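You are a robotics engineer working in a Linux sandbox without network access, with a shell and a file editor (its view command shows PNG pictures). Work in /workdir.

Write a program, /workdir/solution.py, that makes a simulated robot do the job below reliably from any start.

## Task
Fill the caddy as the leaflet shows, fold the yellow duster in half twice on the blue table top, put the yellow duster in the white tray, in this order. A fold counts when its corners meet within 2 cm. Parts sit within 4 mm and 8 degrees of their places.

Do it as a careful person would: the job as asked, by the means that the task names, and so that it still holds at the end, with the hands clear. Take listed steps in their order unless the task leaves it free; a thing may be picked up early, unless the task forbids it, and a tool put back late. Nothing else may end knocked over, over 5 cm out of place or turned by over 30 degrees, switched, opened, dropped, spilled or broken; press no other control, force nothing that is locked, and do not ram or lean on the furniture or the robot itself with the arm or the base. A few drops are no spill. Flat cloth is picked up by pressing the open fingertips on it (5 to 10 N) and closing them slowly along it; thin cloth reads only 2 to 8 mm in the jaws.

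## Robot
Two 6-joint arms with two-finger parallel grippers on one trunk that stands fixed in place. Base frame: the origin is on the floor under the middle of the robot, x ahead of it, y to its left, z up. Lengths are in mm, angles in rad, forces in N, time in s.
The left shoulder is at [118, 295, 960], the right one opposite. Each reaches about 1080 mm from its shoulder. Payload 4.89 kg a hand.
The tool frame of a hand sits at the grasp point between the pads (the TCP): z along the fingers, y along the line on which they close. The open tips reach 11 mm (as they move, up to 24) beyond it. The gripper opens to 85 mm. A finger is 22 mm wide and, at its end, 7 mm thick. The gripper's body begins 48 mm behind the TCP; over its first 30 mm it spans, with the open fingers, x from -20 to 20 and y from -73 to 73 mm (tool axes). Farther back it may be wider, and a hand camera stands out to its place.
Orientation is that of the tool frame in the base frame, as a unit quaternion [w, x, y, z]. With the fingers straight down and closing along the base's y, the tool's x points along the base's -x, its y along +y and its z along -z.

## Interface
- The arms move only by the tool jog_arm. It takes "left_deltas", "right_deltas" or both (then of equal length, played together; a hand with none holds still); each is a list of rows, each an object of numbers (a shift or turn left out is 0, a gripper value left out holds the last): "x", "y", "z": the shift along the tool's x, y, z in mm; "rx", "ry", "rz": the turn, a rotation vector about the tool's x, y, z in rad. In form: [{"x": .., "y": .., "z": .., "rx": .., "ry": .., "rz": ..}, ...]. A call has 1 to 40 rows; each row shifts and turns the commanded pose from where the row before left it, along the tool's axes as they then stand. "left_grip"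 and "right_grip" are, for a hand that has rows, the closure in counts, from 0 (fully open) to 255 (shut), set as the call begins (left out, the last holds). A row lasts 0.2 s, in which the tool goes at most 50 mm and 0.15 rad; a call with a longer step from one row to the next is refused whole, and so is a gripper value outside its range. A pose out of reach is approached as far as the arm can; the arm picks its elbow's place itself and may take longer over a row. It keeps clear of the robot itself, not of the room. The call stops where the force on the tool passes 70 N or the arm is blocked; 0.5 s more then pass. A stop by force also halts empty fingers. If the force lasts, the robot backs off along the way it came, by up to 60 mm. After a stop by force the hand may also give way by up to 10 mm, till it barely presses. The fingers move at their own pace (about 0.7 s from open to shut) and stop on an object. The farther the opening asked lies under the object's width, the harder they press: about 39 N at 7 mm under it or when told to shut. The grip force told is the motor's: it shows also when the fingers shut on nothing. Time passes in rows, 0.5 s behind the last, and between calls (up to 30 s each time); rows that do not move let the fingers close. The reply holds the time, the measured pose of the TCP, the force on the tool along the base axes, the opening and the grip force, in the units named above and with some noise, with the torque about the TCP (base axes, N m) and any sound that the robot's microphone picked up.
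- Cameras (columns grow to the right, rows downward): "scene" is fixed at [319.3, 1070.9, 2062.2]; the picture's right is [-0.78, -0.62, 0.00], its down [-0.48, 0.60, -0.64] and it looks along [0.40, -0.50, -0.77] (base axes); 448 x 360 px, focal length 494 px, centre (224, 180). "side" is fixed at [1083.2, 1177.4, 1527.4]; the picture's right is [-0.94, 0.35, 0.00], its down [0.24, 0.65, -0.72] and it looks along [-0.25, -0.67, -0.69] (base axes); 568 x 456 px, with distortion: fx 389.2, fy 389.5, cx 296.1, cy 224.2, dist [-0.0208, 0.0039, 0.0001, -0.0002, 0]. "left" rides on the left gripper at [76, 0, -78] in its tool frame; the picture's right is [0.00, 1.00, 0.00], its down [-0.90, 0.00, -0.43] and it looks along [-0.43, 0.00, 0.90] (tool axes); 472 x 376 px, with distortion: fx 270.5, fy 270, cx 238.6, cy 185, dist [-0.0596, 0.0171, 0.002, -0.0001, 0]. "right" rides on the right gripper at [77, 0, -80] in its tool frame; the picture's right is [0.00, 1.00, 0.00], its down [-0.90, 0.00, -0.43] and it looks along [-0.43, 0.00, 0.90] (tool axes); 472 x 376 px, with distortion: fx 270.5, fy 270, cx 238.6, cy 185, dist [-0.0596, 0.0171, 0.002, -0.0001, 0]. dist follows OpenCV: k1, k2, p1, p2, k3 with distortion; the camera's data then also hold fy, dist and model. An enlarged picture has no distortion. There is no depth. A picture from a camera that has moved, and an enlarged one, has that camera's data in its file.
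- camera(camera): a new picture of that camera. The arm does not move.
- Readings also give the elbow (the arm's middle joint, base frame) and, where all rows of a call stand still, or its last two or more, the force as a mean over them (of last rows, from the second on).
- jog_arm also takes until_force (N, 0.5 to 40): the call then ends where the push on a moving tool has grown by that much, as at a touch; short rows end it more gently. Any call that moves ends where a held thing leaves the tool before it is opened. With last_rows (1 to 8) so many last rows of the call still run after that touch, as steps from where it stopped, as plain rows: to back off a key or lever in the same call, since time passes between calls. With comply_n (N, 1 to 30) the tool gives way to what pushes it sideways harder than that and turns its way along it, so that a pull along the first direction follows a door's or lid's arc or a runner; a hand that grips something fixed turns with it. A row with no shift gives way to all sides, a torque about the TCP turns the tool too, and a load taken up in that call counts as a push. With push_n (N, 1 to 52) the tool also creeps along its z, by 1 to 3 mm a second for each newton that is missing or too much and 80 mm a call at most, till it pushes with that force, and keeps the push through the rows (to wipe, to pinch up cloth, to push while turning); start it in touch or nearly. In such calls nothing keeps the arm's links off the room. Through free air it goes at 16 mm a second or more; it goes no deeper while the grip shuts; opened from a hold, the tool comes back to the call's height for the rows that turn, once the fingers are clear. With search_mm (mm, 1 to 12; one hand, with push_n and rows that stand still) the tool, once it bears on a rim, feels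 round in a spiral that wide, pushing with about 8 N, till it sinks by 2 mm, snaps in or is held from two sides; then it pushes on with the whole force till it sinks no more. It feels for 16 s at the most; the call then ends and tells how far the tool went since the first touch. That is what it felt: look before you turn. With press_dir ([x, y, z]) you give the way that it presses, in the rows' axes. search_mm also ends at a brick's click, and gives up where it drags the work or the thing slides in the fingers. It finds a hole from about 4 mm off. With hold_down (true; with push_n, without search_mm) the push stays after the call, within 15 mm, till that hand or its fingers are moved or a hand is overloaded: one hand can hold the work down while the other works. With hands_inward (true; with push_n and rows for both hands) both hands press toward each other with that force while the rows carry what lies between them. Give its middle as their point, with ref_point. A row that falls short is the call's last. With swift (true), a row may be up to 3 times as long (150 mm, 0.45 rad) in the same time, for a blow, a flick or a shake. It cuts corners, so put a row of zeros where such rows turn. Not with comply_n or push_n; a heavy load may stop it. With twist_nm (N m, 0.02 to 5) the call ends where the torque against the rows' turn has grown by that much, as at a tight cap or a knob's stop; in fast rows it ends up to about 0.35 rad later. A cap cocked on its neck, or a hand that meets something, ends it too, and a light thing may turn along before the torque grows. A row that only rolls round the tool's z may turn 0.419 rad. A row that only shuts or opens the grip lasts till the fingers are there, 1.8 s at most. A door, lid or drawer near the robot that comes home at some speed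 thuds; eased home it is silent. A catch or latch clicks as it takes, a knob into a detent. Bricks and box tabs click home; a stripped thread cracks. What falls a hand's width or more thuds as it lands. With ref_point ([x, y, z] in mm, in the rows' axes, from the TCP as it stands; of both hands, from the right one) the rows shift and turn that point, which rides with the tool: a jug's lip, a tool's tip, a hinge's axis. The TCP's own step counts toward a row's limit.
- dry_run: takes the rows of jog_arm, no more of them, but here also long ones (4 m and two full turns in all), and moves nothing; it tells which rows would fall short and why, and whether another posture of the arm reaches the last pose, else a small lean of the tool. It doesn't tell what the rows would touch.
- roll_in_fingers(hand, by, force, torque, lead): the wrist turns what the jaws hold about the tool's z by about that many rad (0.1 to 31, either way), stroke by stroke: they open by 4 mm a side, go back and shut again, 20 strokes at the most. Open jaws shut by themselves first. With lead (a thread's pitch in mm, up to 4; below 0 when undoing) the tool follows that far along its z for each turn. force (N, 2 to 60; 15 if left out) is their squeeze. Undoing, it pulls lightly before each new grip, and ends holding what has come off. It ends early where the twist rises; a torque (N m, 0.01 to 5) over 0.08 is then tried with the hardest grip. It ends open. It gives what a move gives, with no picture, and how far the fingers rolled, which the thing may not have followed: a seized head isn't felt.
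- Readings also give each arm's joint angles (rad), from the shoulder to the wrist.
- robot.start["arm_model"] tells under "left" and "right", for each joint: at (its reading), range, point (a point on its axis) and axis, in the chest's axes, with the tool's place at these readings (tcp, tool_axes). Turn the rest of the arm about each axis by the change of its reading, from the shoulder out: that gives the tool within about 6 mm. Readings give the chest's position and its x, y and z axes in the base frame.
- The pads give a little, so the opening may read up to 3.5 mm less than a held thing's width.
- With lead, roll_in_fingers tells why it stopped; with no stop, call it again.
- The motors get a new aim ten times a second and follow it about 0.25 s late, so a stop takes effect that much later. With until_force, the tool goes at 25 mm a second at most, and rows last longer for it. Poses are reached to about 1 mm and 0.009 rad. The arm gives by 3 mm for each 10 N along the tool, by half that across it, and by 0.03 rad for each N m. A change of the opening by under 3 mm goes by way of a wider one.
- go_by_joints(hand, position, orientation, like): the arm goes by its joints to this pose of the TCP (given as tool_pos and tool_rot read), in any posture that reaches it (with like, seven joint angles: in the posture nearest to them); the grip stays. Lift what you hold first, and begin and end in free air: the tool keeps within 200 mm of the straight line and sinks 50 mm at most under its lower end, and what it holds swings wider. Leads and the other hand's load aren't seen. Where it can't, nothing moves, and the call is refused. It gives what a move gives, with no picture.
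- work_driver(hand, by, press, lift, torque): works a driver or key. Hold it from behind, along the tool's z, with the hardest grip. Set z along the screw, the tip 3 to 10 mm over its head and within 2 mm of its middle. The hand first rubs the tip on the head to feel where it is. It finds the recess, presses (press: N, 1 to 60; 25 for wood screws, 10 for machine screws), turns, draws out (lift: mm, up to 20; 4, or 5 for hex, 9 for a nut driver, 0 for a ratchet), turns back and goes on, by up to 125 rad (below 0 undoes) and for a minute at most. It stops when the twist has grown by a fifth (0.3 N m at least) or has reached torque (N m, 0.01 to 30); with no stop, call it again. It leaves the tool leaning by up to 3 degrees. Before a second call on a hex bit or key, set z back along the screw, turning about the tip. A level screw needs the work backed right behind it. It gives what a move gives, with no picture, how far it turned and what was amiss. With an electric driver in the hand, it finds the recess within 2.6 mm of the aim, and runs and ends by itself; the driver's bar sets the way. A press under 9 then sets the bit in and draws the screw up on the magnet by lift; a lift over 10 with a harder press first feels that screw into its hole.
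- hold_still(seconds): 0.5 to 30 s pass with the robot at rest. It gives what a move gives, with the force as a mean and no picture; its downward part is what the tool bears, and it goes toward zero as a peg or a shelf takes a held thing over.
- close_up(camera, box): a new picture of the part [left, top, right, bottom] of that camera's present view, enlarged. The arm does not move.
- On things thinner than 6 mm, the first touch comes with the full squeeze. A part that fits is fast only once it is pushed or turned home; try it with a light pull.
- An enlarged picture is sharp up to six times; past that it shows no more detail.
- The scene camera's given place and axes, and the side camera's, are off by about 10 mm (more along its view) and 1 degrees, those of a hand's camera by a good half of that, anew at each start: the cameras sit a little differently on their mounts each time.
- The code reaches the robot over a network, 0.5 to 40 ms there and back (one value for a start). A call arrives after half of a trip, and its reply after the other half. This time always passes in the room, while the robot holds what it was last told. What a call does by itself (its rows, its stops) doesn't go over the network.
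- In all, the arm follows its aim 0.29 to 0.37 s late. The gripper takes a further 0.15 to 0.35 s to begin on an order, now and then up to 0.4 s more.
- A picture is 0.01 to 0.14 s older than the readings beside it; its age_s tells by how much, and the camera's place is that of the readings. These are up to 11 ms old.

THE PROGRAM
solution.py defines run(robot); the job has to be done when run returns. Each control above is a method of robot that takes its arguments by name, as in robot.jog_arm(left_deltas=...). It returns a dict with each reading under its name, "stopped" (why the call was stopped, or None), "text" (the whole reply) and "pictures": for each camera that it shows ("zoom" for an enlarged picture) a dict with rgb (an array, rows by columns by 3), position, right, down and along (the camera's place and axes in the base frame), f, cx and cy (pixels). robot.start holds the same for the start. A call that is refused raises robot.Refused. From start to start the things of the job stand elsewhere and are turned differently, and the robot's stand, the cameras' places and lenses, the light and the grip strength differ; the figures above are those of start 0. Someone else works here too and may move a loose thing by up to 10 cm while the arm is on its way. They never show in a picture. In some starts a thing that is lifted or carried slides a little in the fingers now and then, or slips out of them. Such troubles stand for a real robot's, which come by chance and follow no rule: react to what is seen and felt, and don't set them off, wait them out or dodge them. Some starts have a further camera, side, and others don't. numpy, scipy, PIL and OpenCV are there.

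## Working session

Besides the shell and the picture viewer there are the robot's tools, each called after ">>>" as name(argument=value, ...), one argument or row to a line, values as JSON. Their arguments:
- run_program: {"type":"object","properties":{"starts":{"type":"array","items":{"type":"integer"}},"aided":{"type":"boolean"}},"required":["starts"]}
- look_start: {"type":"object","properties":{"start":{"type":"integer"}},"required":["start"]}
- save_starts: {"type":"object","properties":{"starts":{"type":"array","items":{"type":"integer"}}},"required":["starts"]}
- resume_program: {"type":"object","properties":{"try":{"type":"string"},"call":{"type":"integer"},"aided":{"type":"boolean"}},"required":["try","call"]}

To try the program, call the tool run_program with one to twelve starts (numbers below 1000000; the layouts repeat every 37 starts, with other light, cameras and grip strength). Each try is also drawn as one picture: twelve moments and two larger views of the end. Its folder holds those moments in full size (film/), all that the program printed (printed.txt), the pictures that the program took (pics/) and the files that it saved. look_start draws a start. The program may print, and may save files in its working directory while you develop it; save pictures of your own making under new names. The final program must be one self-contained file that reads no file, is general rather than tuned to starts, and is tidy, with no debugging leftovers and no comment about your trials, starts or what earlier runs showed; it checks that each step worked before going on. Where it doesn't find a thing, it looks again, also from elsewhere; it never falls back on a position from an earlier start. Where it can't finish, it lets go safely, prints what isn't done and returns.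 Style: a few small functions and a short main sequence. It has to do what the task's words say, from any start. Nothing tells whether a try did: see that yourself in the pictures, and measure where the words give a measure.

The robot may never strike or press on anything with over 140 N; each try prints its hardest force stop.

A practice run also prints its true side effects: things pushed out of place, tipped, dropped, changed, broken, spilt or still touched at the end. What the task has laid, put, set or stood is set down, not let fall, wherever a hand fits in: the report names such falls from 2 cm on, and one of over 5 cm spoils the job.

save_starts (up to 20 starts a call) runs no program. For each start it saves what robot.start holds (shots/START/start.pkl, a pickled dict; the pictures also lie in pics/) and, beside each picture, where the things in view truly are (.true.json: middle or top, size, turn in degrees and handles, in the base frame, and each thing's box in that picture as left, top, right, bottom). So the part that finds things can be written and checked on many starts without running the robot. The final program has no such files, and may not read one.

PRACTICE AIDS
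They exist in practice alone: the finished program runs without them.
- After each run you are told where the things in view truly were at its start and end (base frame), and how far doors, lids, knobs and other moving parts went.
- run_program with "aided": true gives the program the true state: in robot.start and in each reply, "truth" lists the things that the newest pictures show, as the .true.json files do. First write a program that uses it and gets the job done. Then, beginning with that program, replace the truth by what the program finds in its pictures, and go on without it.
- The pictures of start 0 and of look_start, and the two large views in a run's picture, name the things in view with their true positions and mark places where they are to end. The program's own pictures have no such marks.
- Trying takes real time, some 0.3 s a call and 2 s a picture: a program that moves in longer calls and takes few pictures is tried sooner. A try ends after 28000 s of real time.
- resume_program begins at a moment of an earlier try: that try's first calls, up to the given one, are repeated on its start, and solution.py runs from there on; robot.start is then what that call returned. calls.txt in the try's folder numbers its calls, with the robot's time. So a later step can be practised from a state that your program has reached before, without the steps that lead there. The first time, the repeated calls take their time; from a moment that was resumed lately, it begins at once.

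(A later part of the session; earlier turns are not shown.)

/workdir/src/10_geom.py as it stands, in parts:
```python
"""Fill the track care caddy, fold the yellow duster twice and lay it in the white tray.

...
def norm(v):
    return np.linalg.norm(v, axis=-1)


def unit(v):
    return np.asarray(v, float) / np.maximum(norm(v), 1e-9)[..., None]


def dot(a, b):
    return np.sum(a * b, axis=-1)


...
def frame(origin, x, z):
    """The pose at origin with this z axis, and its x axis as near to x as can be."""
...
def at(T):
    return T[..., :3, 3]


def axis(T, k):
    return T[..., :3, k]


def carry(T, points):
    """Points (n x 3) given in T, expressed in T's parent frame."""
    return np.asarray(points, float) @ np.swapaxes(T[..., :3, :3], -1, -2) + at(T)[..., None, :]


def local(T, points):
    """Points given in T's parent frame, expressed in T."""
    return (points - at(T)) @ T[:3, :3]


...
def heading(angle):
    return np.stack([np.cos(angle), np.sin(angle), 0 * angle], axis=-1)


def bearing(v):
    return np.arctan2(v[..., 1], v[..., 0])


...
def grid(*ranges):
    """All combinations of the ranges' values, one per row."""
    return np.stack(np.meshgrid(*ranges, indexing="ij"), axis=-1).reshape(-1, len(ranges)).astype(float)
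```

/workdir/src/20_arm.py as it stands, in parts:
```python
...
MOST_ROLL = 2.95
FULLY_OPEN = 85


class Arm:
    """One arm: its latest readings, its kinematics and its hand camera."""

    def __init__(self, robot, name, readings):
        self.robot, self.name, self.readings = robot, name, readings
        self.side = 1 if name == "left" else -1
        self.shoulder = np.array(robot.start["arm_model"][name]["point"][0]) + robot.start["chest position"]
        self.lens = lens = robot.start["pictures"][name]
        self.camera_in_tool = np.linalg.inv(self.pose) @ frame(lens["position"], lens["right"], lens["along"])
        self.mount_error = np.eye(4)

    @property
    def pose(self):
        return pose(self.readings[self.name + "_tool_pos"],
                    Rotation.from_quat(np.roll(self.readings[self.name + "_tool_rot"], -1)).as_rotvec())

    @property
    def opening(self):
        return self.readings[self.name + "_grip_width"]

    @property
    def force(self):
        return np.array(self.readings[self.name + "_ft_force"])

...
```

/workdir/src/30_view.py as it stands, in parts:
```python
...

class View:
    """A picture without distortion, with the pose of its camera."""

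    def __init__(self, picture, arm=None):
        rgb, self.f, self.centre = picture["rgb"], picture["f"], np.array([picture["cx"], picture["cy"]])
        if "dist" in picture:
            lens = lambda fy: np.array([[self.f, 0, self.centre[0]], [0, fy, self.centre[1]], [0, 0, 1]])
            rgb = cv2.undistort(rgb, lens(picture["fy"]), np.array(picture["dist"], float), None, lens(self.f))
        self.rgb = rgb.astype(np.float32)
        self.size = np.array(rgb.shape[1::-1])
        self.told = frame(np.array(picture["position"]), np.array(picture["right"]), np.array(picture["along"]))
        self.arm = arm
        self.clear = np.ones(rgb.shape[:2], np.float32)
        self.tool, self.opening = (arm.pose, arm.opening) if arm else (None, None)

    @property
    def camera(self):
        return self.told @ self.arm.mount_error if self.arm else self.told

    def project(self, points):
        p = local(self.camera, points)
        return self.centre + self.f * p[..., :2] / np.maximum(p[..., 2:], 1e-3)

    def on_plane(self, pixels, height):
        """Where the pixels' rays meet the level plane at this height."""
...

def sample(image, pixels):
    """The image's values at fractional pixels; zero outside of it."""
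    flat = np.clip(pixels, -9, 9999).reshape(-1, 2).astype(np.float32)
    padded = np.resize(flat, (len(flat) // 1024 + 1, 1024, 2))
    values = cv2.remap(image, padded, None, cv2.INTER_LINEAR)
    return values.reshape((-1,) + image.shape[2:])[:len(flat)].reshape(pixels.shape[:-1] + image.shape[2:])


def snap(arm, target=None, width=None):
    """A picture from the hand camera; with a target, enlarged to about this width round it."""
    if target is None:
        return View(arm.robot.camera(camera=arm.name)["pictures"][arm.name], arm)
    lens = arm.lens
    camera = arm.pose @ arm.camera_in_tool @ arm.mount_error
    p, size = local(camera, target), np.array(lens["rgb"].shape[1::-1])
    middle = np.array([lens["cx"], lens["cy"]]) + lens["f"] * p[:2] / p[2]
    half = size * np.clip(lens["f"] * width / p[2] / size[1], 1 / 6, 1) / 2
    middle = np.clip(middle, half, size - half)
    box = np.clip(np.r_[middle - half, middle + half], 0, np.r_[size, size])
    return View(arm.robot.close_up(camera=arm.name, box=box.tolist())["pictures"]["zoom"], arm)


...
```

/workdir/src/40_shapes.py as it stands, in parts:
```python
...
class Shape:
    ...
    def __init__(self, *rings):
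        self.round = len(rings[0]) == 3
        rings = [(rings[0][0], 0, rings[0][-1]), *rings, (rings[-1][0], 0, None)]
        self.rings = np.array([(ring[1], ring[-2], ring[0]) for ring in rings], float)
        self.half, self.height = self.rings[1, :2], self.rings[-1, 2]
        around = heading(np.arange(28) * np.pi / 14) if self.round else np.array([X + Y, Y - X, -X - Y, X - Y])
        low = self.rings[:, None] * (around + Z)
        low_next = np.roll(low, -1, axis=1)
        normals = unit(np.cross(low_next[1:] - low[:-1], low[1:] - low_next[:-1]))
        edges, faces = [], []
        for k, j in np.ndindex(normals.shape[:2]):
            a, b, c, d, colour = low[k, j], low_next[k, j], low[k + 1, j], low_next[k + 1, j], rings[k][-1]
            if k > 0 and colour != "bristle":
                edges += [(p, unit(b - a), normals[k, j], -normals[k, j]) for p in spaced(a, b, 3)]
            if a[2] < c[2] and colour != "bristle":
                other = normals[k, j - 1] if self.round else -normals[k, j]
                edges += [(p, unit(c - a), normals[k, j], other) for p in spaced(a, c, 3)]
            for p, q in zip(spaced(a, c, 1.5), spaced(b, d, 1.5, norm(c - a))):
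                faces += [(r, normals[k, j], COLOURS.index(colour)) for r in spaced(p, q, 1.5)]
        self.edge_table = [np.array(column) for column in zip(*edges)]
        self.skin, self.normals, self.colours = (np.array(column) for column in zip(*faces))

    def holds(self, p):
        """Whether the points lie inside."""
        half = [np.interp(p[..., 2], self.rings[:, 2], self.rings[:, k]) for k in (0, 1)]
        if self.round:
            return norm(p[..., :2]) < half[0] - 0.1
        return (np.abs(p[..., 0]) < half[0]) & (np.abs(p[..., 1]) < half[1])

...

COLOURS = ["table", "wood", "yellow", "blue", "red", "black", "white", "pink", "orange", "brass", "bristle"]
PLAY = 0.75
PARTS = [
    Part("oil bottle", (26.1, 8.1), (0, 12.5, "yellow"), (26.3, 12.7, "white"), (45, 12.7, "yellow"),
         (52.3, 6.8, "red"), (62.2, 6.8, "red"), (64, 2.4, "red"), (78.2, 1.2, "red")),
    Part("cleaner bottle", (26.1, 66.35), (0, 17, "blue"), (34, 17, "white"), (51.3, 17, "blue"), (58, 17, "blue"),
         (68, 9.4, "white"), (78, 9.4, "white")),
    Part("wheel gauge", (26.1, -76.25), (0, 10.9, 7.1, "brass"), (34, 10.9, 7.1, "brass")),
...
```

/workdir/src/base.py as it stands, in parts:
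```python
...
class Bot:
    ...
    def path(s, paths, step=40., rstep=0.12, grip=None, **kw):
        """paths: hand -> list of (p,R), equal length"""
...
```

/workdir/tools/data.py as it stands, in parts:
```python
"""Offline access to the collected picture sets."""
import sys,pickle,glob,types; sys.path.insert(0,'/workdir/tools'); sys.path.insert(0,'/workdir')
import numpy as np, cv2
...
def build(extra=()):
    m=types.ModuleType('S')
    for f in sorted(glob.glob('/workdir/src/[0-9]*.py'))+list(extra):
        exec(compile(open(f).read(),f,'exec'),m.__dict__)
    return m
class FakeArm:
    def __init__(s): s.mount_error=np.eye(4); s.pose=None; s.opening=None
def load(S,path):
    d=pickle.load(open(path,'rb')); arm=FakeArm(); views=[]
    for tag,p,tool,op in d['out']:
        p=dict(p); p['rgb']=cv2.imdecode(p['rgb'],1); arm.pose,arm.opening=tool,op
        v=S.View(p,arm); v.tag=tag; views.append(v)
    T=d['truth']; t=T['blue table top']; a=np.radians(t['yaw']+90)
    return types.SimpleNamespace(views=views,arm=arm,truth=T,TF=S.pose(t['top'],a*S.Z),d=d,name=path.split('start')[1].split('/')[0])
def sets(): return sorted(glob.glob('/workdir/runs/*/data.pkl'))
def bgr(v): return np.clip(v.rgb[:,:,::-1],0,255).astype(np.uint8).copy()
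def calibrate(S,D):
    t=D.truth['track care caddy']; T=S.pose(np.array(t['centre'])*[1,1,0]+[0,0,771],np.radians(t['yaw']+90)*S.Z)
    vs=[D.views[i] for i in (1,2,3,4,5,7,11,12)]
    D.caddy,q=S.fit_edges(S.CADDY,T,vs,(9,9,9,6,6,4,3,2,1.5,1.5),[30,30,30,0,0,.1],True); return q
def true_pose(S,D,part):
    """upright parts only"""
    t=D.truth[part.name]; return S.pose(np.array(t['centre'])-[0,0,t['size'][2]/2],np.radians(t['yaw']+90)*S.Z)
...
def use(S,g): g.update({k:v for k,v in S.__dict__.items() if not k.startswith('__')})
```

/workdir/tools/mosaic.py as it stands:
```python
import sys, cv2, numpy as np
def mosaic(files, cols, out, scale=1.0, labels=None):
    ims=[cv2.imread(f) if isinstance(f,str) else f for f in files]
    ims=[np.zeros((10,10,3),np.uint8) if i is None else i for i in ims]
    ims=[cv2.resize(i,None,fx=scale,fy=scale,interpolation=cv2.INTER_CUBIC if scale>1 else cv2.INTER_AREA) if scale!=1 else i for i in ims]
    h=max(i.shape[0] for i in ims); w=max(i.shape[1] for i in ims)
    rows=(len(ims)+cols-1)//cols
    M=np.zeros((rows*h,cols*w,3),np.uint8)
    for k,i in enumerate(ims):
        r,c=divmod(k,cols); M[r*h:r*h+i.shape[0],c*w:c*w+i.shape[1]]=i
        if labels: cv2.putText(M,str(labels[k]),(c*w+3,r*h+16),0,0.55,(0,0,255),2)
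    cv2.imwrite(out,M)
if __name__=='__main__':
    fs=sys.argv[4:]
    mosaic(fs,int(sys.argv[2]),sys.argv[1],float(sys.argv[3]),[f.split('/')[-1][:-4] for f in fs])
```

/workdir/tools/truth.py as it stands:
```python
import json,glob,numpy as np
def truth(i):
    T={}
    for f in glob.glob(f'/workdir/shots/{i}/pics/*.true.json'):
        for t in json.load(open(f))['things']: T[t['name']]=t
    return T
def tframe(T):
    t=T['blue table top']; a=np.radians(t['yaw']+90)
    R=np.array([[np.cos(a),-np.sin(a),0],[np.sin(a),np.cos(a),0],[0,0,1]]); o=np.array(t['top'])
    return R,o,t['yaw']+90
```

View /workdir/view/a.png

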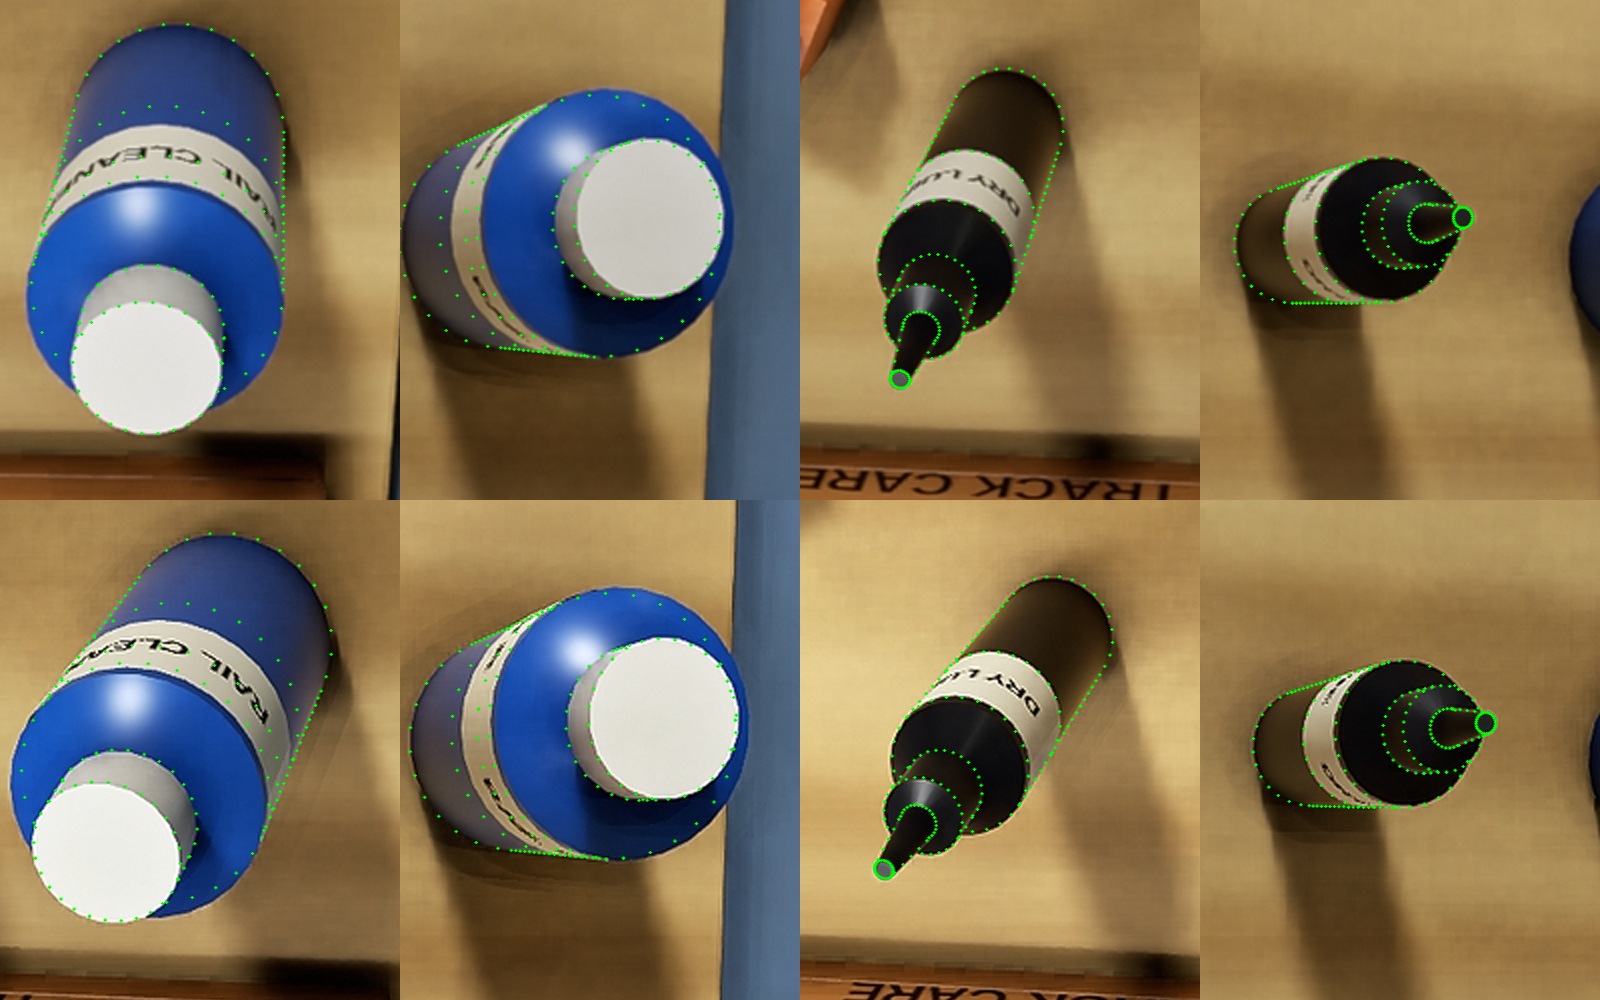

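```bash
cd /workdir && python3 - <<'E'
s=open('src/40_shapes.py').read()
s=s.replace('''(0, 17, "blue"), (34, 17, "white"), (51.3, 17, "blue"), (58, 17, "blue"),
         (68, 9.4, "white"), (78, 9.4, "white")),''','''(0, 17, "blue"), (39.8, 17, "white"), (51.5, 17, "blue"),
         (68, 9.4, "white"), (78, 9.4, "white")),''')
open('src/40_shapes.py','w').write(s)
E
cat > /tmp/col.py <<'E'
import sys; sys.path.insert(0,'/workdir/tools')
from data import *
S=build(); use(S,globals())
C={}
rng=np.random.default_rng(0)
for p in sets():
    D=load(S,p); calibrate(S,D); tab=[]
    for v in D.views[6:14]:
        r,g,b=v.rgb.transpose(2,0,1); m=(b>r*1.2)&(b>g*1.05)&(b<r*2.5)&(b>70); tab.append(np.median(v.rgb[m],0))
    tab=np.array(tab); ch=tab/tab[:,1:2]; print(D.name,tab.mean(0).round(),tab[:,1].min(),tab[:,1].max(),ch.mean(0).round(3),ch.std(0).round(3))
    gain=np.array([.77,1,1.28])/ch.mean(0)
    def add(n,v,P,k=60):
        px=v.project(P); ok=((px>3)&(px<v.size-4)).all(1)&((px[:,1]<230)|(v.tag!='survey'))
        if ok.sum(): C.setdefault(n,[]).append(sample(v.rgb,px[ok][rng.integers(0,ok.sum(),k)])*gain)
    for part in PARTS:
        if part.name not in D.truth or D.truth[part.name]['tilt']>1: continue
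        T=true_pose(S,D,part); sh=part.shape
        for v in [v for v in D.views if v.tag in (part.name,'survey')]:
            s=unit(local(T,at(v.camera))-sh.skin); vis=(dot(s,sh.normals)>.25); vis[vis]=~sh.holds(sh.skin[vis][:,None]+np.arange(1,40,2)[:,None]*s[vis][:,None]).any(1)
            for c in set(sh.colours[vis]):
                m=vis&(sh.colours==c); n=part.name.split()[1 if 'wheel' in part.name else 0]+'_'+COLOURS[c]
                if 'gauge' in n:
                    n+='_B' if T[2,3]>745 else '_T'
                    add(n+'top',v,carry(T,sh.skin[m&(sh.normals[:,2]>.5)]*[.8,.8,1])); m&=sh.normals[:,2]<.5
                add(n,v,carry(T,sh.skin[m]))
    for v in D.views[2:14]:
        add('board',v,carry(D.TF,rng.uniform([-260,165,9],[-120,375,9],(200,3))))
        add('table',v,carry(D.TF,rng.uniform([-300,400,0],[50,590,0],(200,3))))
        add('caddy',v,carry(D.TF,rng.uniform([-85,175,31],[20,365,31],(200,3))))
        add('duster',v,np.array(D.truth['yellow duster']['centre'])+rng.uniform([-50,-50,0],[50,50,0],(200,3)))
        add('shirt',v,np.array(D.truth['green t-shirt']['centre'])+rng.uniform([-50,-50,0],[50,50,0],(200,3)))
    for v in D.views[:1]: add('tray',v,np.array(D.truth['white tray']['centre'])+rng.uniform([-70,-70,0],[70,70,0],(200,3)),300)
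F=[]
for n in sorted(C):
    c=np.concatenate(C[n]); hsv=cv2.cvtColor(c[None].astype(np.float32),cv2.COLOR_RGB2HSV)[0]
    h=(hsv[:,0]+60)%360-60
    print('%-18s H'%n,np.percentile(h,[5,25,50,75,95]).round(),'S',np.percentile(hsv[:,1],[5,25,50,75,95]).round(2),'V',np.percentile(hsv[:,2],[5,25,50,75,95]).round())
    if any(k in n for k in('gauge','board','caddy','duster','brush','oil_y','grease','_black')):
        im=np.zeros((300,400,3),np.uint8)
        for x in range(0,80,10): cv2.line(im,(x*5,0),(x*5,300),(50,50,50)); 
        for y in range(0,300,30): cv2.line(im,(0,y),(400,y),(50,50,50))
        for a,b,col in zip(h,hsv[:,1],c): cv2.circle(im,(int(a*5),int(300-b*300)),1,np.clip(col[::-1],0,255).tolist(),-1)
        cv2.putText(im,n,(5,290),0,.6,(255,255,255)); F.append(im)
mosaic(F,4,'/workdir/view/a.png',1)
E
python3 /tmp/col.py
```

```text
37 [ 94. 113. 134.] 83.0 138.0 [0.837 1.    1.192] [0.006 0.    0.014]
42 [ 98. 123. 149.] 107.0 139.0 [0.801 1.    1.218] [0.007 0.    0.011]
43 [114. 142. 175.] 127.0 158.0 [0.802 1.    1.236] [0.006 0.    0.012]
45 [116. 139. 160.] 122.0 155.0 [0.837 1.    1.155] [0.005 0.    0.012]
46 [105. 134. 159.] 121.0 154.0 [0.787 1.    1.191] [0.007 0.    0.009]
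49 [100. 124. 150.] 114.0 131.0 [0.805 1.    1.214] [0.005 0.    0.01 ]
54 [118. 146. 158.] 128.0 156.0 [0.812 1.    1.085] [0.006 0.    0.003]
58 [102. 118. 130.] 93.0 149.0 [0.867 1.    1.105] [0.004 0.    0.006]
60 [108. 126. 144.] 99.0 152.0 [0.854 1.    1.138] [0.006 0.    0.009]
63 [ 78.  95. 118.] 74.0 111.0 [0.821 1.    1.237] [0.006 0.    0.005]
69 [106. 121. 135.] 82.0 143.0 [0.869 1.    1.137] [0.029 0.    0.107]
70 [123. 145. 165.] 113.0 182.0 [0.845 1.    1.135] [0.008 0.    0.013]
abrasive_pink      H [-38. -32. -27. -18.  16.] S [0.37 0.46 0.52 0.66 0.78] V [ 47.  97. 189. 215. 240.]
board              H [ 33.  37.  41.  45. 101.] S [0.22 0.36 0.44 0.53 0.72] V [ 65. 132. 170. 199. 224.]
brush_bristle      H [14. 24. 37. 43. 56.] S [0.42 0.61 0.77 0.89 0.99] V [ 53. 112. 147. 181. 229.]
brush_orange       H [ 6. 17. 21. 23. 30.] S [0.48 0.75 0.87 0.93 0.97] V [ 40.  89. 132. 168. 209.]
caddy              H [23. 28. 32. 35. 40.] S [0.38 0.46 0.53 0.6  0.88] V [ 56. 135. 187. 207. 228.]
cleaner_blue       H [ 35. 220. 222. 225. 235.] S [0.12 0.48 0.72 0.83 0.91] V [ 28.  61. 101. 150. 217.]
cleaner_white      H [ 40.  74. 203. 218. 227.] S [0.03 0.05 0.09 0.16 0.45] V [ 66. 129. 196. 238. 274.]
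duster             H [37. 46. 51. 53. 57.] S [0.74 0.78 0.81 0.88 0.99] V [ 63. 152. 191. 210. 229.]
gauge_brass_B      H [27. 31. 32. 33. 36.] S [0.58 0.88 0.93 0.96 0.99] V [ 45.  75. 100. 132. 166.]
gauge_brass_Btop   H [ 35.  38.  41.  58. 101.] S [0.08 0.51 0.77 0.89 0.96] V [ 54.  93. 168. 229. 255.]
gauge_brass_T      H [ 29.  44.  51.  56. 201.] S [0.17 0.44 0.69 0.81 0.95] V [ 16.  37.  50.  74. 185.]
gauge_brass_Ttop   H [ 37.  40.  48.  55. 137.] S [0.15 0.56 0.76 0.87 0.93] V [ 87. 124. 188. 225. 255.]
graphite_black     H [  1.  25.  32.  37. 230.] S [0.09 0.32 0.53 0.73 0.94] V [  6.  15.  25.  46. 111.]
graphite_white     H [ 37.  40.  44.  52. 125.] S [0.04 0.1  0.21 0.3  0.41] V [ 72. 117. 152. 181. 222.]
grease_white       H [ 36.  50. 195. 210. 221.] S [0.03 0.06 0.1  0.18 0.47] V [ 56. 113. 190. 251. 281.]
oil_red            H [-8.  1.  2.  9. 31.] S [0.43 0.75 0.89 0.95 1.  ] V [ 69.  99. 129. 160. 200.]
oil_white          H [ 35.  39.  45.  63. 169.] S [0.03 0.08 0.21 0.37 0.69] V [ 70. 108. 138. 177. 218.]
oil_yellow         H [29. 36. 40. 44. 52.] S [0.27 0.68 0.85 0.93 0.97] V [ 47.  86. 129. 172. 219.]
table              H [208. 212. 213. 214. 215.] S [0.29 0.39 0.4  0.41 0.43] V [ 90. 119. 149. 166. 193.]
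tray               H [183. 201. 207. 211. 216.] S [0.03 0.06 0.08 0.15 0.19] V [175. 206. 228. 259. 287.]
```

View /workdir/view/a.png

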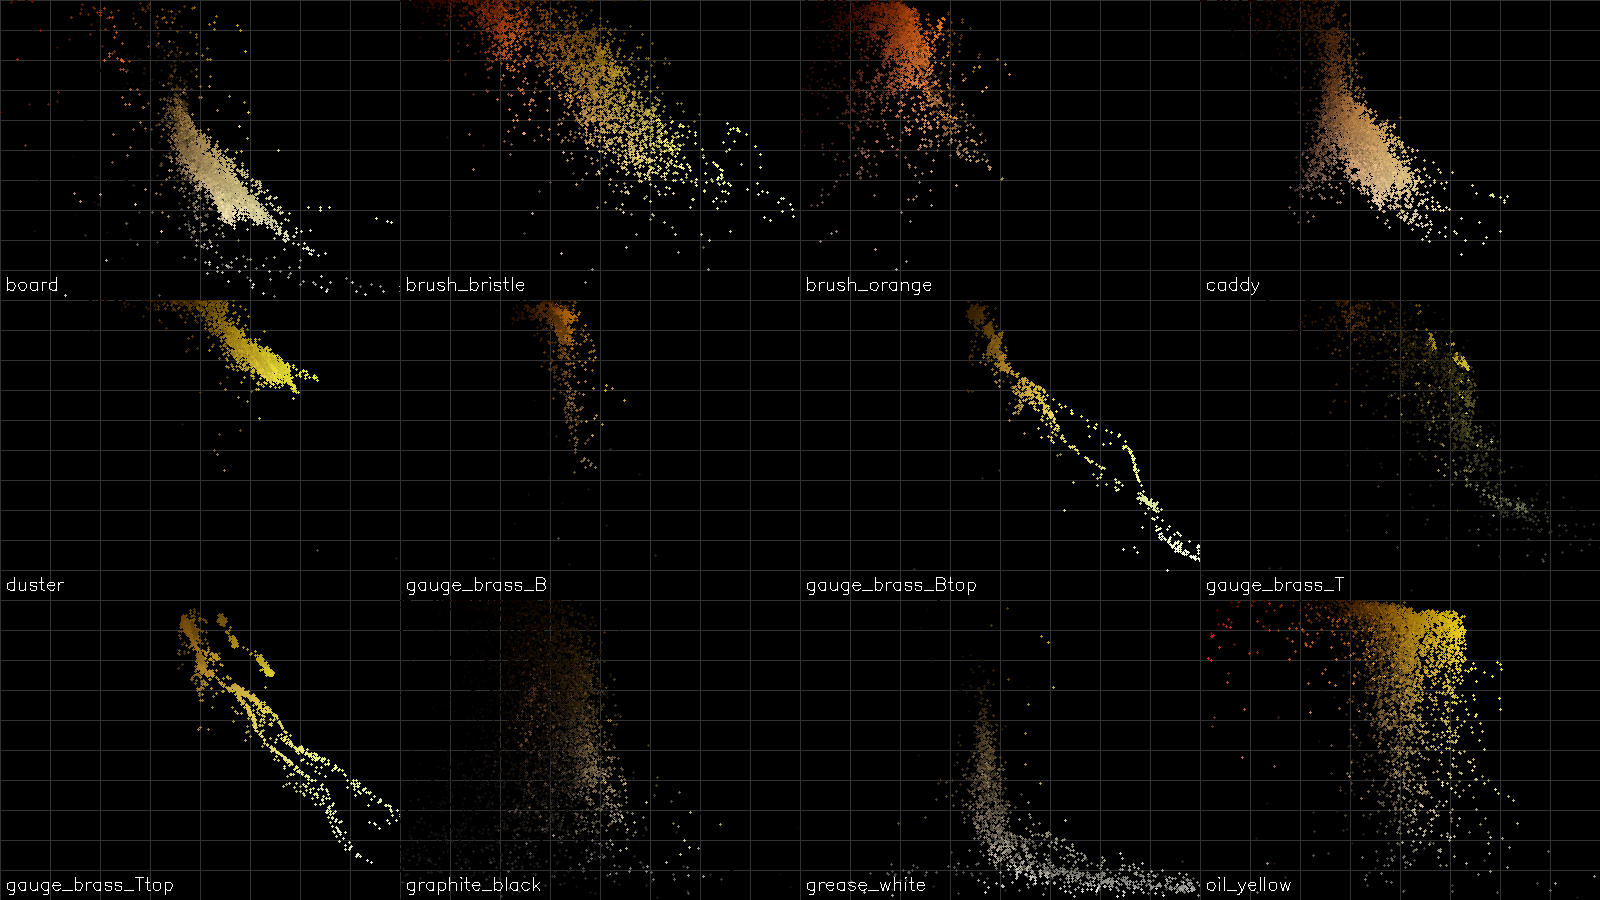

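```bash
cd /workdir && python3 - <<'E'
s=open('src/20_arm.py').read()
s=s.replace('''FULLY_OPEN = 85

''','''FULLY_OPEN = 85


def finger_tip(opening):
    """How far the fingers reach beyond the TCP."""
    return 24 - 13 * (opening / FULLY_OPEN) ** 2.7


def finger_points(opening):
    """Points on the skin of the two fingers and their links (2 x n x 3), in the tool frame."""
    tip, pad = finger_tip(opening), opening / 2
    cuts = np.array([(tip, pad, pad + 7, 11), (tip - 7, pad, pad + 13, 11), (tip - 37, pad, pad + 17, 11),
                     (tip - 47, 0.8 * pad + 2, pad + 31, 19), (-48, 0, 52 + 0.5 * pad, 20), (-90, 0, 63 + 0.2 * pad, 20)])
    cuts = np.concatenate([np.linspace(a, b, n) for a, b, n in zip(cuts, cuts[1:], (2, 5, 3, 4, 4))])
    across, along = np.array([(a, b) for a, b in grid([-1, -0.5, 0, 0.5, 1], [0, 0.33, 0.67, 1]) if abs(a) == 1 or b % 1 == 0]).T
    z, inner, outer, half = cuts.T[..., None]
    finger = np.stack(np.broadcast_arrays(half * across, inner + along * (outer - inner), z), axis=-1).reshape(-1, 3)
    return np.array([finger, finger * [1, -1, 1]])


HAND_BODY = np.concatenate([
    grid(np.linspace(66, 98, 3), [-14, 0, 14], [-118, -100, -80]),
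    grid([-54, -36, 40], [-17, 0, 17], [-124, -103, -82]),
    [np.r_[40 * heading(a)[:2], z] for a, z in grid(np.arange(12) * np.pi / 6, np.arange(-230, -90, 19))]])

''')
s=s.replace("self.mount_error = np.eye(4)\n","self.mount_error, self.balance = np.eye(4), np.ones(3)\n")
open('src/20_arm.py','w').write(s)

s=open('src/30_view.py').read()
a=s.index('class View:'); b=s.index('    @property\n    def camera')
s=s[:a]+'''TABLE_TINT = np.array([0.82, 1, 1.19])

# Ranges of hue in degrees, of saturation and of brightness
COLOURS = {
    "table": (195, 228, 0.17, 0.5, 35, 999), "wood": (27, 52, 0.25, 0.7, 70, 999), "yellow": (33, 64, 0.66, 1, 45, 999),
    "blue": (208, 245, 0.5, 1, 25, 999), "red": (-12, 12, 0.55, 1, 45, 999), "black": (-60, 300, 0, 1, 0, 52),
    "white": (-60, 300, 0, 0.2, 85, 999), "pink": (-55, -10, 0.28, 1, 40, 999), "orange": (6, 27, 0.5, 1, 40, 999),
    "brass": (26, 110, 0.12, 1, 15, 999), "bristle": (8, 65, 0.45, 1, 15, 999),
}


class View:
    """A picture without distortion, with the pose of its camera."""

    def __init__(self, picture, arm=None):
        rgb, self.f, self.centre = picture["rgb"], picture["f"], np.array([picture["cx"], picture["cy"]])
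        if "dist" in picture:
            lens = lambda fy: np.array([[self.f, 0, self.centre[0]], [0, fy, self.centre[1]], [0, 0, 1]])
            rgb = cv2.undistort(rgb, lens(picture["fy"]), np.array(picture["dist"], float), None, lens(self.f))
        self.rgb, self.size, self.arm = rgb.astype(np.float32), np.array(rgb.shape[1::-1]), arm
        self.told = frame(np.array(picture["position"]), np.array(picture["right"]), np.array(picture["along"]))
        self.clear = np.ones(rgb.shape[:2], np.float32)
        if arm:
            for finger in carry(arm.pose, finger_points(arm.opening)):
                self.clear[self.outline(finger[local(self.camera, finger)[:, 2] > 15], self.f / 50)] = 0
        self.sort_colours()

    def sort_colours(self):
        """Take out the colour cast, as the blue table shows it, and mark the pixels of each colour."""
        rgb = cv2.GaussianBlur(self.rgb, (0, 0), 0.7)
        red, green, blue = rgb.transpose(2, 0, 1)
        bluish = (blue > 1.15 * red) & (blue < 1.8 * red) & (green > 1.07 * red) & (green > 60) & (self.clear > 0)
        balance = self.arm.balance if self.arm else np.ones(3)
        if bluish.mean() > (0.3 if self.arm else 0.02):
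            balance[:] = TABLE_TINT / np.median(rgb[bluish] / green[bluish, None], axis=0)
        hsv = cv2.cvtColor(rgb * balance.astype(np.float32), cv2.COLOR_RGB2HSV)
        hsv[..., 0] = (hsv[..., 0] + 60) % 360 - 60
        self.shows = {name: cv2.inRange(hsv, np.float32(r[::2]), np.float32(r[1::2])) > 0 for name, r in COLOURS.items()}

'''+s[b:]
s=s.replace('''

def sample(''','''
    def outline(self, points, margin=0):
        """The pixels within the points' convex outline, grown by a margin in pixels."""
        mask = np.zeros(self.rgb.shape[:2], np.uint8)
        hull = cv2.convexHull(np.clip(self.project(points), -9999, 9999).round().astype(np.int32))
        cv2.fillConvexPoly(mask, hull, 1)
        return cv2.polylines(mask, [hull], True, 1, int(2 * margin) + 1) > 0


def sample(''')
s=s.replace("cv2.remap(image, padded","cv2.remap(np.asarray(image, np.float32), padded")
s=s.replace('''    if target is None:
        return View(arm''','''    arm.readings.update(arm.robot.hold_still(seconds=0.5))
    if target is None:
        return View(arm''')
open('src/30_view.py','w').write(s)
s=open('src/40_shapes.py').read()
s=s.replace('COLOURS = ["table", "wood", "yellow", "blue", "red", "black", "white", "pink", "orange", "brass", "bristle"]\n','')
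s=s.replace("COLOURS.index(colour)","colour")
open('src/40_shapes.py','w').write(s)
s=open('tools/data.py').read()
s=s.replace("s.mount_error=np.eye(4);","s.mount_error=np.eye(4); s.balance=np.ones(3);")
s+='''
PAL=dict(table=(120,80,40),wood=(90,130,150),brass=(0,120,120),white=(255,255,255),black=(60,60,60),yellow=(0,255,255),blue=(255,0,0),red=(0,0,255),pink=(200,100,255),orange=(0,120,255))
def classes(v):
    im=np.zeros(v.rgb.shape,np.uint8); im[:]=(0,90,0)
    for n in ['brass','table','wood','white','black','yellow','blue','red','pink','orange']: im[v.shows[n]]=PAL[n]
    im[v.clear==0]//=3
    return im
'''
open('tools/data.py','w').write(s)
E
python3 - <<'E'
import sys; sys.path.insert(0,'/workdir/tools')
from data import *
S=build(); use(S,globals())
F=[]
for di,vi in ((4,7),(5,11),(6,11),(7,12),(9,11),(10,12)):
  D=load(S,sets()[di]); F+=[bgr(D.views[vi]),classes(D.views[vi])]; print(D.name,D.arm.balance)
mosaic(F,4,'/workdir/view/a.png',1)
E
```

```text
46 [1.01860366 1.         0.9930182 ]
49 [0.99342903 1.         0.99728168]
54 [0.97523637 1.         1.10715546]
58 [0.92926245 1.         1.09711938]
63 [0.97403197 1.         0.9803377 ]
69 [1. 1. 1.]
```

View /workdir/view/a.png

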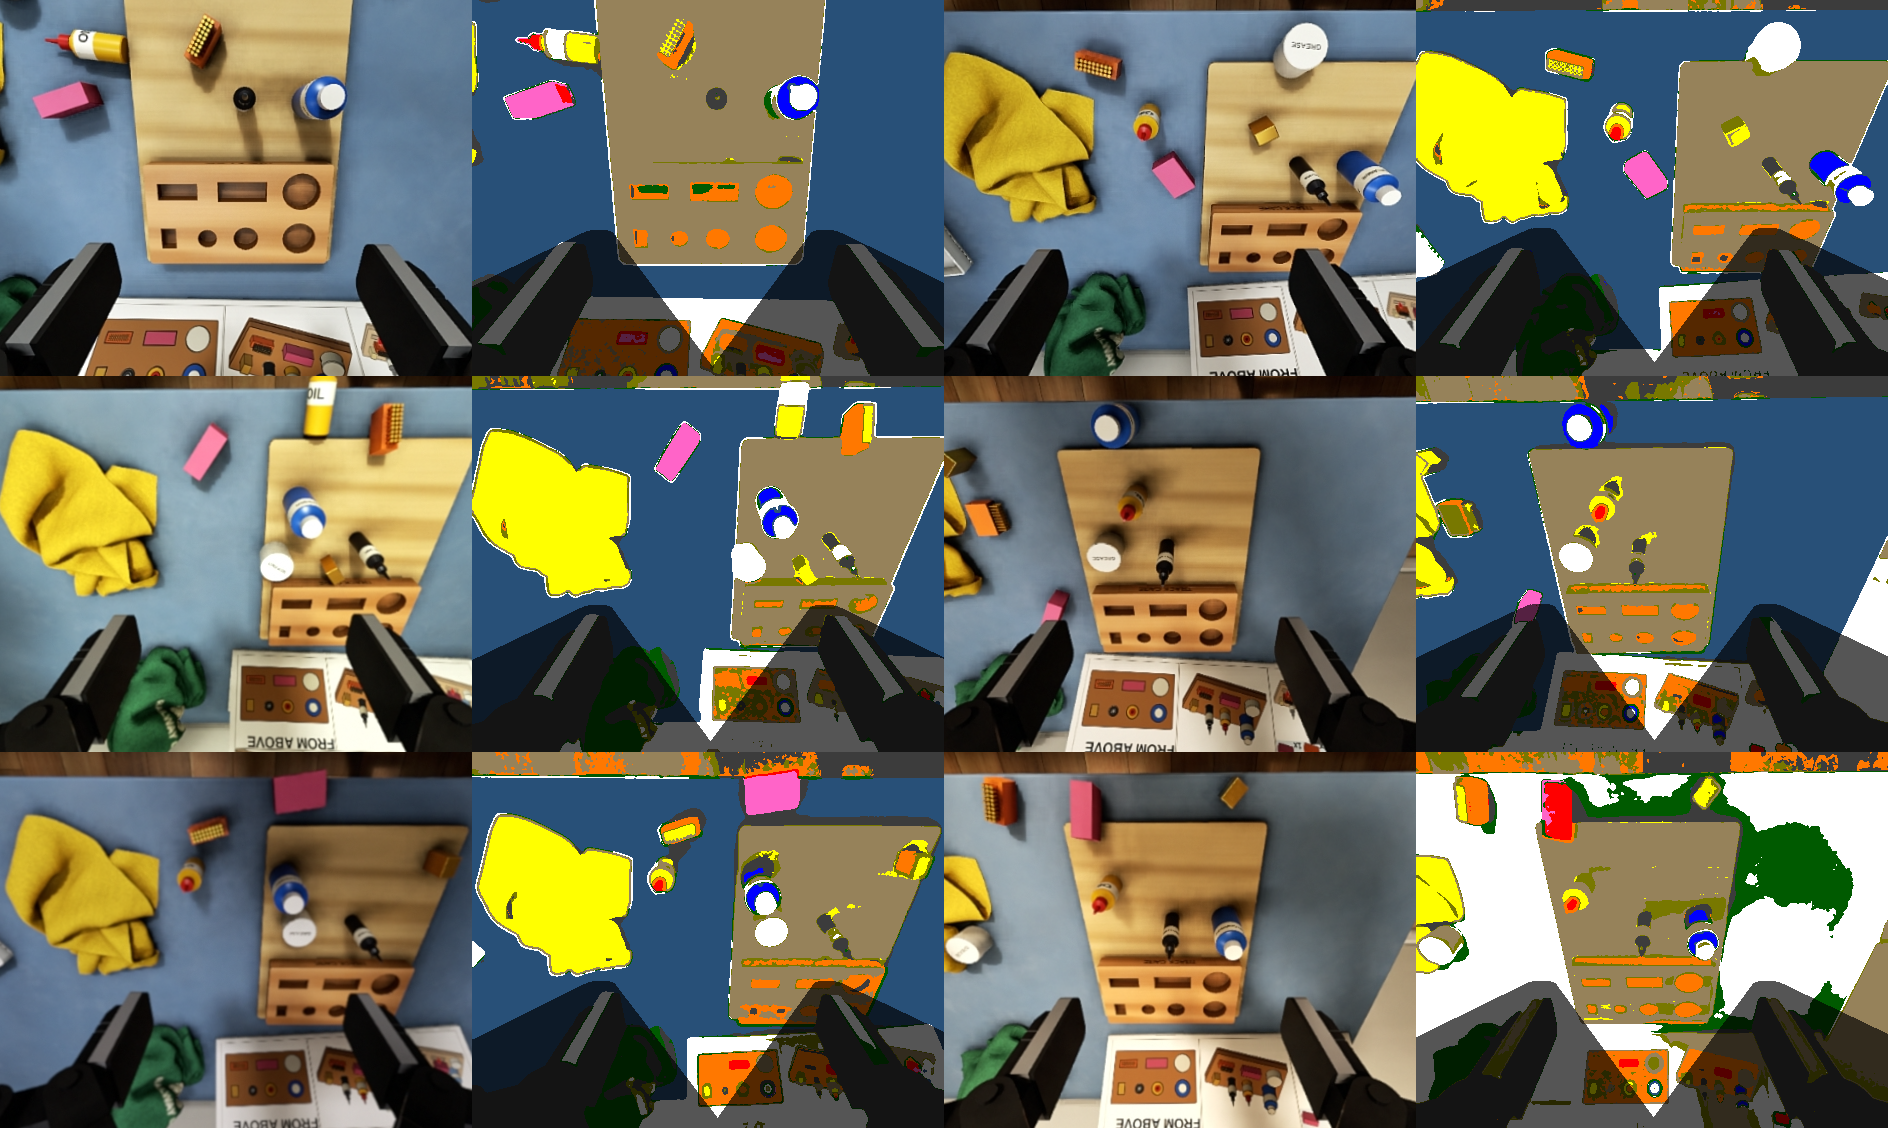

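```bash
cd /workdir && python3 - <<'E'
s=open('src/30_view.py').read()
a=s.index("        red, green, blue = rgb.transpose"); b=s.index("        hsv = cv2.cvtColor")
s=s[:a]+'''        owner = self.arm or self
        if owner.balance is None:
            tints = rgb[rgb[..., 1] > 60]
            tints = tints[np.argsort(tints[:, 2] / (tints[:, 0] + 1))][int(0.92 * len(tints)):]
            owner.balance = TABLE_TINT / np.median(tints / tints[:, 1:2], axis=0)
'''+s[b:]
s=s.replace("rgb * balance.astype","rgb * owner.balance.astype")
s=s.replace("        self.clear = np.ones(rgb.shape[:2], np.float32)\n","        self.clear, self.balance = np.ones(rgb.shape[:2], np.float32), None\n")
s=s.replace('''            for finger in carry(arm.pose, finger_points(arm.opening)):
                self.clear[self.outline(finger[local(self.camera, finger)[:, 2] > 15], self.f / 50)] = 0
''','''            for finger in finger_points(arm.opening):
                for piece in (finger[:, 2] > -28, (finger[:, 2] < -20) & (finger[:, 2] > -45)):
                    self.clear[self.outline(carry(arm.pose, finger[piece]), self.f / 40)] = 0
''')
s=s.replace("TABLE_TINT = np.array([0.82, 1, 1.19])","TABLE_TINT = np.array([0.81, 1, 1.21])")
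open('src/30_view.py','w').write(s)
s=open('src/20_arm.py').read()
s=s.replace("self.mount_error, self.balance = np.eye(4), np.ones(3)","self.mount_error, self.balance = np.eye(4), None")
open('src/20_arm.py','w').write(s)
s=open('tools/data.py').read()
s=s.replace("s.balance=np.ones(3);","s.balance=None;")
open('tools/data.py','w').write(s)
E
cat > src/50_room.py <<'E'
# ---------------------------------------------------------------- the table and the big things on it

TABLE_HEIGHT = 740
TABLE_HALF, BOARD_HALF, TRAY_HALF = np.array([305, 595]), np.array([150, 110]), np.array([110, 110])
BOARD_HEIGHT, TRAY_HEIGHT = 9, 22


class Chart:
    """Square cells on a level rectangle round a pose."""

    def __init__(self, T, half, cell):
        self.pose, self.cell, self.count = T, cell, np.ceil(np.divide(half, cell)).astype(int)
        self.shape = tuple(2 * self.count + 1)
        self.own = grid(*(cell * np.arange(-n, n + 1) for n in self.count), [0]).reshape(self.shape + (3,))
        self.points = carry(T, self.own)

    def read(self, image, points):
        return sample(image, (local(self.pose, points)[..., :2] / self.cell + self.count)[..., ::-1])

    def share(self, views, image_of):
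        """For each cell, the mean of the views' images there, and the number of views that see it."""
        total = seen = 0
        for view in views:
            pixels = view.project(self.points)
            total, seen = total + sample(image_of(view) * view.clear, pixels), seen + sample(view.clear, pixels)
        return total / np.maximum(seen, 0.01), seen

    def best_match(self, evidence, pattern, radius, yaws):
        """The pose at which a pattern, a function of points in its own frame, agrees best with the evidence."""
        patch = Chart(np.eye(4), (radius, radius), self.cell).own
        found = []
        for yaw in yaws:
            kernel = pattern(local(pose(turn=yaw * Z), patch)).astype(np.float32)
            match = cv2.filter2D(np.float32(evidence), -1, kernel / np.abs(kernel).sum(), borderType=cv2.BORDER_CONSTANT)
            found.append((match.max(), yaw, np.unravel_index(match.argmax(), match.shape)))
        quality, yaw, cell = max(found)
        return self.pose @ pose(self.own[cell], yaw * Z), quality


def outside(points, half):
    """How far points lie outside of a rectangle round the origin; negative inside."""
    return np.max(np.abs(points[..., :2]) - half, axis=-1)


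def find_rectangle(views, colour, half, chart):
    """The pose of a rectangle of this colour on the chart, and how well it matches."""
    def pattern(points):
        distance = outside(points, half) / (4 * chart.cell)
        return np.clip(-4 * distance, -1, 1) * np.where(distance < -1, 0.25, distance < 1)

    for yaws in (np.arange(-90, 90, 4), np.arange(-3, 3.1, 0.5)):
        share, seen = chart.share(views, lambda view: view.shows[colour])
        T, quality = chart.best_match((2 * share - 1) * (seen > 0.5), pattern, norm(half) + 5 * chart.cell, np.radians(yaws))
        chart = Chart(T, (1.3 * norm(half),) * 2, chart.cell / 2)
    return T, quality


def facing_away(T):
    """The same level rectangle, with its x axis pointing away from the robot."""
    return T if axis(T, 0) @ at(T) > 0 else T @ pose(turn=np.pi * Z)
E
python3 - <<'E'
import sys,pickle,time; sys.path.insert(0,'/workdir/tools')
from data import *
from truth import *
S=build(); use(S,globals())
for i in range(37):
    st=pickle.load(open(f'shots/{i}/start.pkl','rb')); R,o,yaw=tframe(truth(i)); out=''
    for cams in (['scene'],['scene','side']):
        t=time.time()
        vs=[View(st['pictures'][c]) for c in cams]
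        T,q=find_rectangle(vs,'table',TABLE_HALF,Chart(pose((600,0,740)),(1300,1500),20)); T=facing_away(T)
        out+=' | %s %.1f q%.2f'%(((at(T)-o)@R).round()[:2],np.degrees(bearing(axis(T,0)))-yaw,q)
    print(i,out,[v.balance.round(2)[::2].tolist() for v in vs],round(time.time()-t,1))
E
```

```text
0  | [-40.  40.] 0.0 q0.39 | [10. 11.] 0.5 q0.22 [[1.07, 0.96], [1.0, 0.98]] 0.2
1  | [ 25. -47.] 2.0 q0.27 | [10. 25.] 0.5 q0.33 [[1.09, 0.96], [1.03, 0.97]] 0.3
2  | [-11.  14.] 1.0 q0.44 | [-7. -1.] 1.0 q0.33 [[1.04, 1.01], [1.03, 1.04]] 0.3
3  | [10. 30.] 2.5 q0.33 | [10. 30.] 1.0 q0.45 [[1.08, 1.0], [1.07, 1.0]] 0.2
4  | [ 7. 23.] -0.5 q0.38 | [ 2. 10.] -0.0 q0.30 [[1.11, 0.97], [1.03, 1.02]] 0.3
5  | [ 14. -22.] 4.0 q0.23 | [-38.  39.] -0.0 q0.22 [[1.04, 1.03], [0.98, 1.11]] 0.3
6  | [41. 11.] 2.0 q0.28 | [ 2. 11.] 2.0 q0.27 [[0.99, 1.03], [0.98, 1.05]] 0.3
7  | [ -62. -800.] -16.5 q0.13 | [-0. 20.] -0.5 q0.28 [[1.0, 1.02], [1.0, 0.99]] 0.3
8  | [-18.  50.] 0.5 q0.31 | [-9. 43.] 1.0 q0.25 [[0.99, 1.08], [0.98, 1.05]] 0.3
9  | [ 7. 13.] 1.0 q0.44 | [-6. 17.] 1.5 q0.37 [[1.0, 1.04], [0.97, 1.11]] 0.3
10  | [-20.   1.] 1.0 q0.36 | [-20.  10.] 1.0 q0.36 [[0.96, 1.07], [0.94, 1.08]] 0.3
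11  | [21.  5.] 1.5 q0.43 | [11.  5.] 2.0 q0.42 [[0.98, 1.0], [0.99, 1.03]] 0.3
12  | [-7. 56.] 2.0 q0.34 | [-3. 41.] 2.0 q0.25 [[0.99, 1.05], [0.97, 1.08]] 0.3
13  | [-10. -10.] 0.5 q0.26 | [-20. -10.] 0.5 q0.39 [[1.07, 1.02], [1.07, 0.97]] 0.4
14  | [  0. -20.] 1.0 q0.27 | [10. -0.] -0.0 q0.43 [[1.04, 0.98], [1.0, 1.02]] 0.3
15  | [ 0. 10.] 0.0 q0.29 | [-10.   0.] 1.0 q0.29 [[0.98, 1.09], [1.02, 1.05]] 0.4
16  | [-22.   1.] 0.5 q0.44 | [-18.   5.] 0.5 q0.42 [[1.0, 1.07], [0.92, 1.14]] 0.4
17  | [16. 20.] 2.0 q0.39 | [-3.  9.] 2.0 q0.30 [[1.0, 1.01], [1.03, 1.0]] 0.3
18  | [-17. -20.] 0.5 q0.38 | [-16. -11.] 0.5 q0.29 [[0.99, 1.07], [0.97, 1.07]] 0.3
19  | [-20.   0.] 1.0 q0.50 | [-10.  10.] 1.0 q0.42 [[0.99, 1.03], [0.93, 1.08]] 0.3
20  | [  1. -59.] 3.0 q0.31 | [-10.  -0.] 1.0 q0.33 [[1.04, 0.96], [1.03, 0.99]] 0.3
21  | [-10.  10.] 0.0 q0.34 | [-10. -10.] 0.0 q0.41 [[0.99, 1.08], [0.97, 1.1]] 0.3
22  | [-20. -29.] 0.5 q0.47 | [-20. -20.] 1.0 q0.36 [[0.94, 1.13], [0.98, 1.15]] 0.3
23  | [30. 30.] -0.5 q0.32 | [-0. 10.] 1.0 q0.27 [[1.07, 0.96], [1.02, 1.0]] 0.3
24  | [10. 10.] 1.0 q0.41 | [-0. 10.] 1.0 q0.46 [[1.01, 1.03], [1.02, 1.01]] 0.3
25  | [  0. -10.] 0.0 q0.40 | [-0. -0.] 0.0 q0.45 [[1.04, 1.01], [1.03, 1.0]] 0.3
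26  | [-10.  21.] 0.5 q0.36 | [-10.  20.] 0.5 q0.34 [[1.05, 0.95], [1.01, 0.98]] 0.3
27  | [  3. -29.] 0.5 q0.36 | [-8. -9.] 1.5 q0.30 [[0.99, 1.11], [0.96, 1.1]] 0.3
28  | [  6. -30.] 2.0 q0.33 | [6. 8.] 2.0 q0.34 [[1.03, 1.01], [1.05, 1.02]] 0.3
29  | [20. 20.] 1.0 q0.31 | [10. 10.] 1.0 q0.41 [[1.08, 1.0], [1.07, 1.0]] 0.3
30  | [-18.  15.] 0.5 q0.39 | [-18.   5.] -0.5 q0.28 [[1.03, 1.01], [1.0, 1.03]] 0.3
31  | [ 0. 10.] 1.0 q0.30 | [0. 0.] 1.0 q0.38 [[0.98, 1.07], [1.0, 1.03]] 0.3
32  | [  0. -50.] 1.0 q0.36 | [  0. -50.] 1.0 q0.12 [[0.92, 1.13], [1.13, 1.08]] 0.3
33  | [ -0. -49.] 1.0 q0.30 | [  1. -50.] 1.0 q0.36 [[0.95, 1.11], [0.96, 1.05]] 0.3
34  | [-0. 40.] 0.5 q0.25 | [-20. -10.] 0.0 q0.34 [[1.01, 1.01], [1.01, 1.01]] 0.5
35  | [-10.  20.] -0.5 q0.41 | [-10.   0.] 0.0 q0.42 [[0.95, 1.15], [0.93, 1.17]] 0.4
36  | [-11.  50.] 1.0 q0.24 | [-10.  10.] 0.5 q0.36 [[1.08, 0.97], [1.06, 1.0]] 0.3
```

```bash
cd /workdir && python3 - <<'E'
import sys,pickle,time; sys.path.insert(0,'/workdir/tools')
from data import *
from truth import *
S=build(); use(S,globals()); F=[]
for i in (7,32,5):
    st=pickle.load(open(f'shots/{i}/start.pkl','rb'))
    for c in ('scene','side'):
        v=View(st['pictures'][c]); F+=[cv2.resize(x,(448,360)) for x in (bgr(v),classes(v))]
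mosaic(F,4,'view/a.png',0.9)
E
```

```text
(no output)
```

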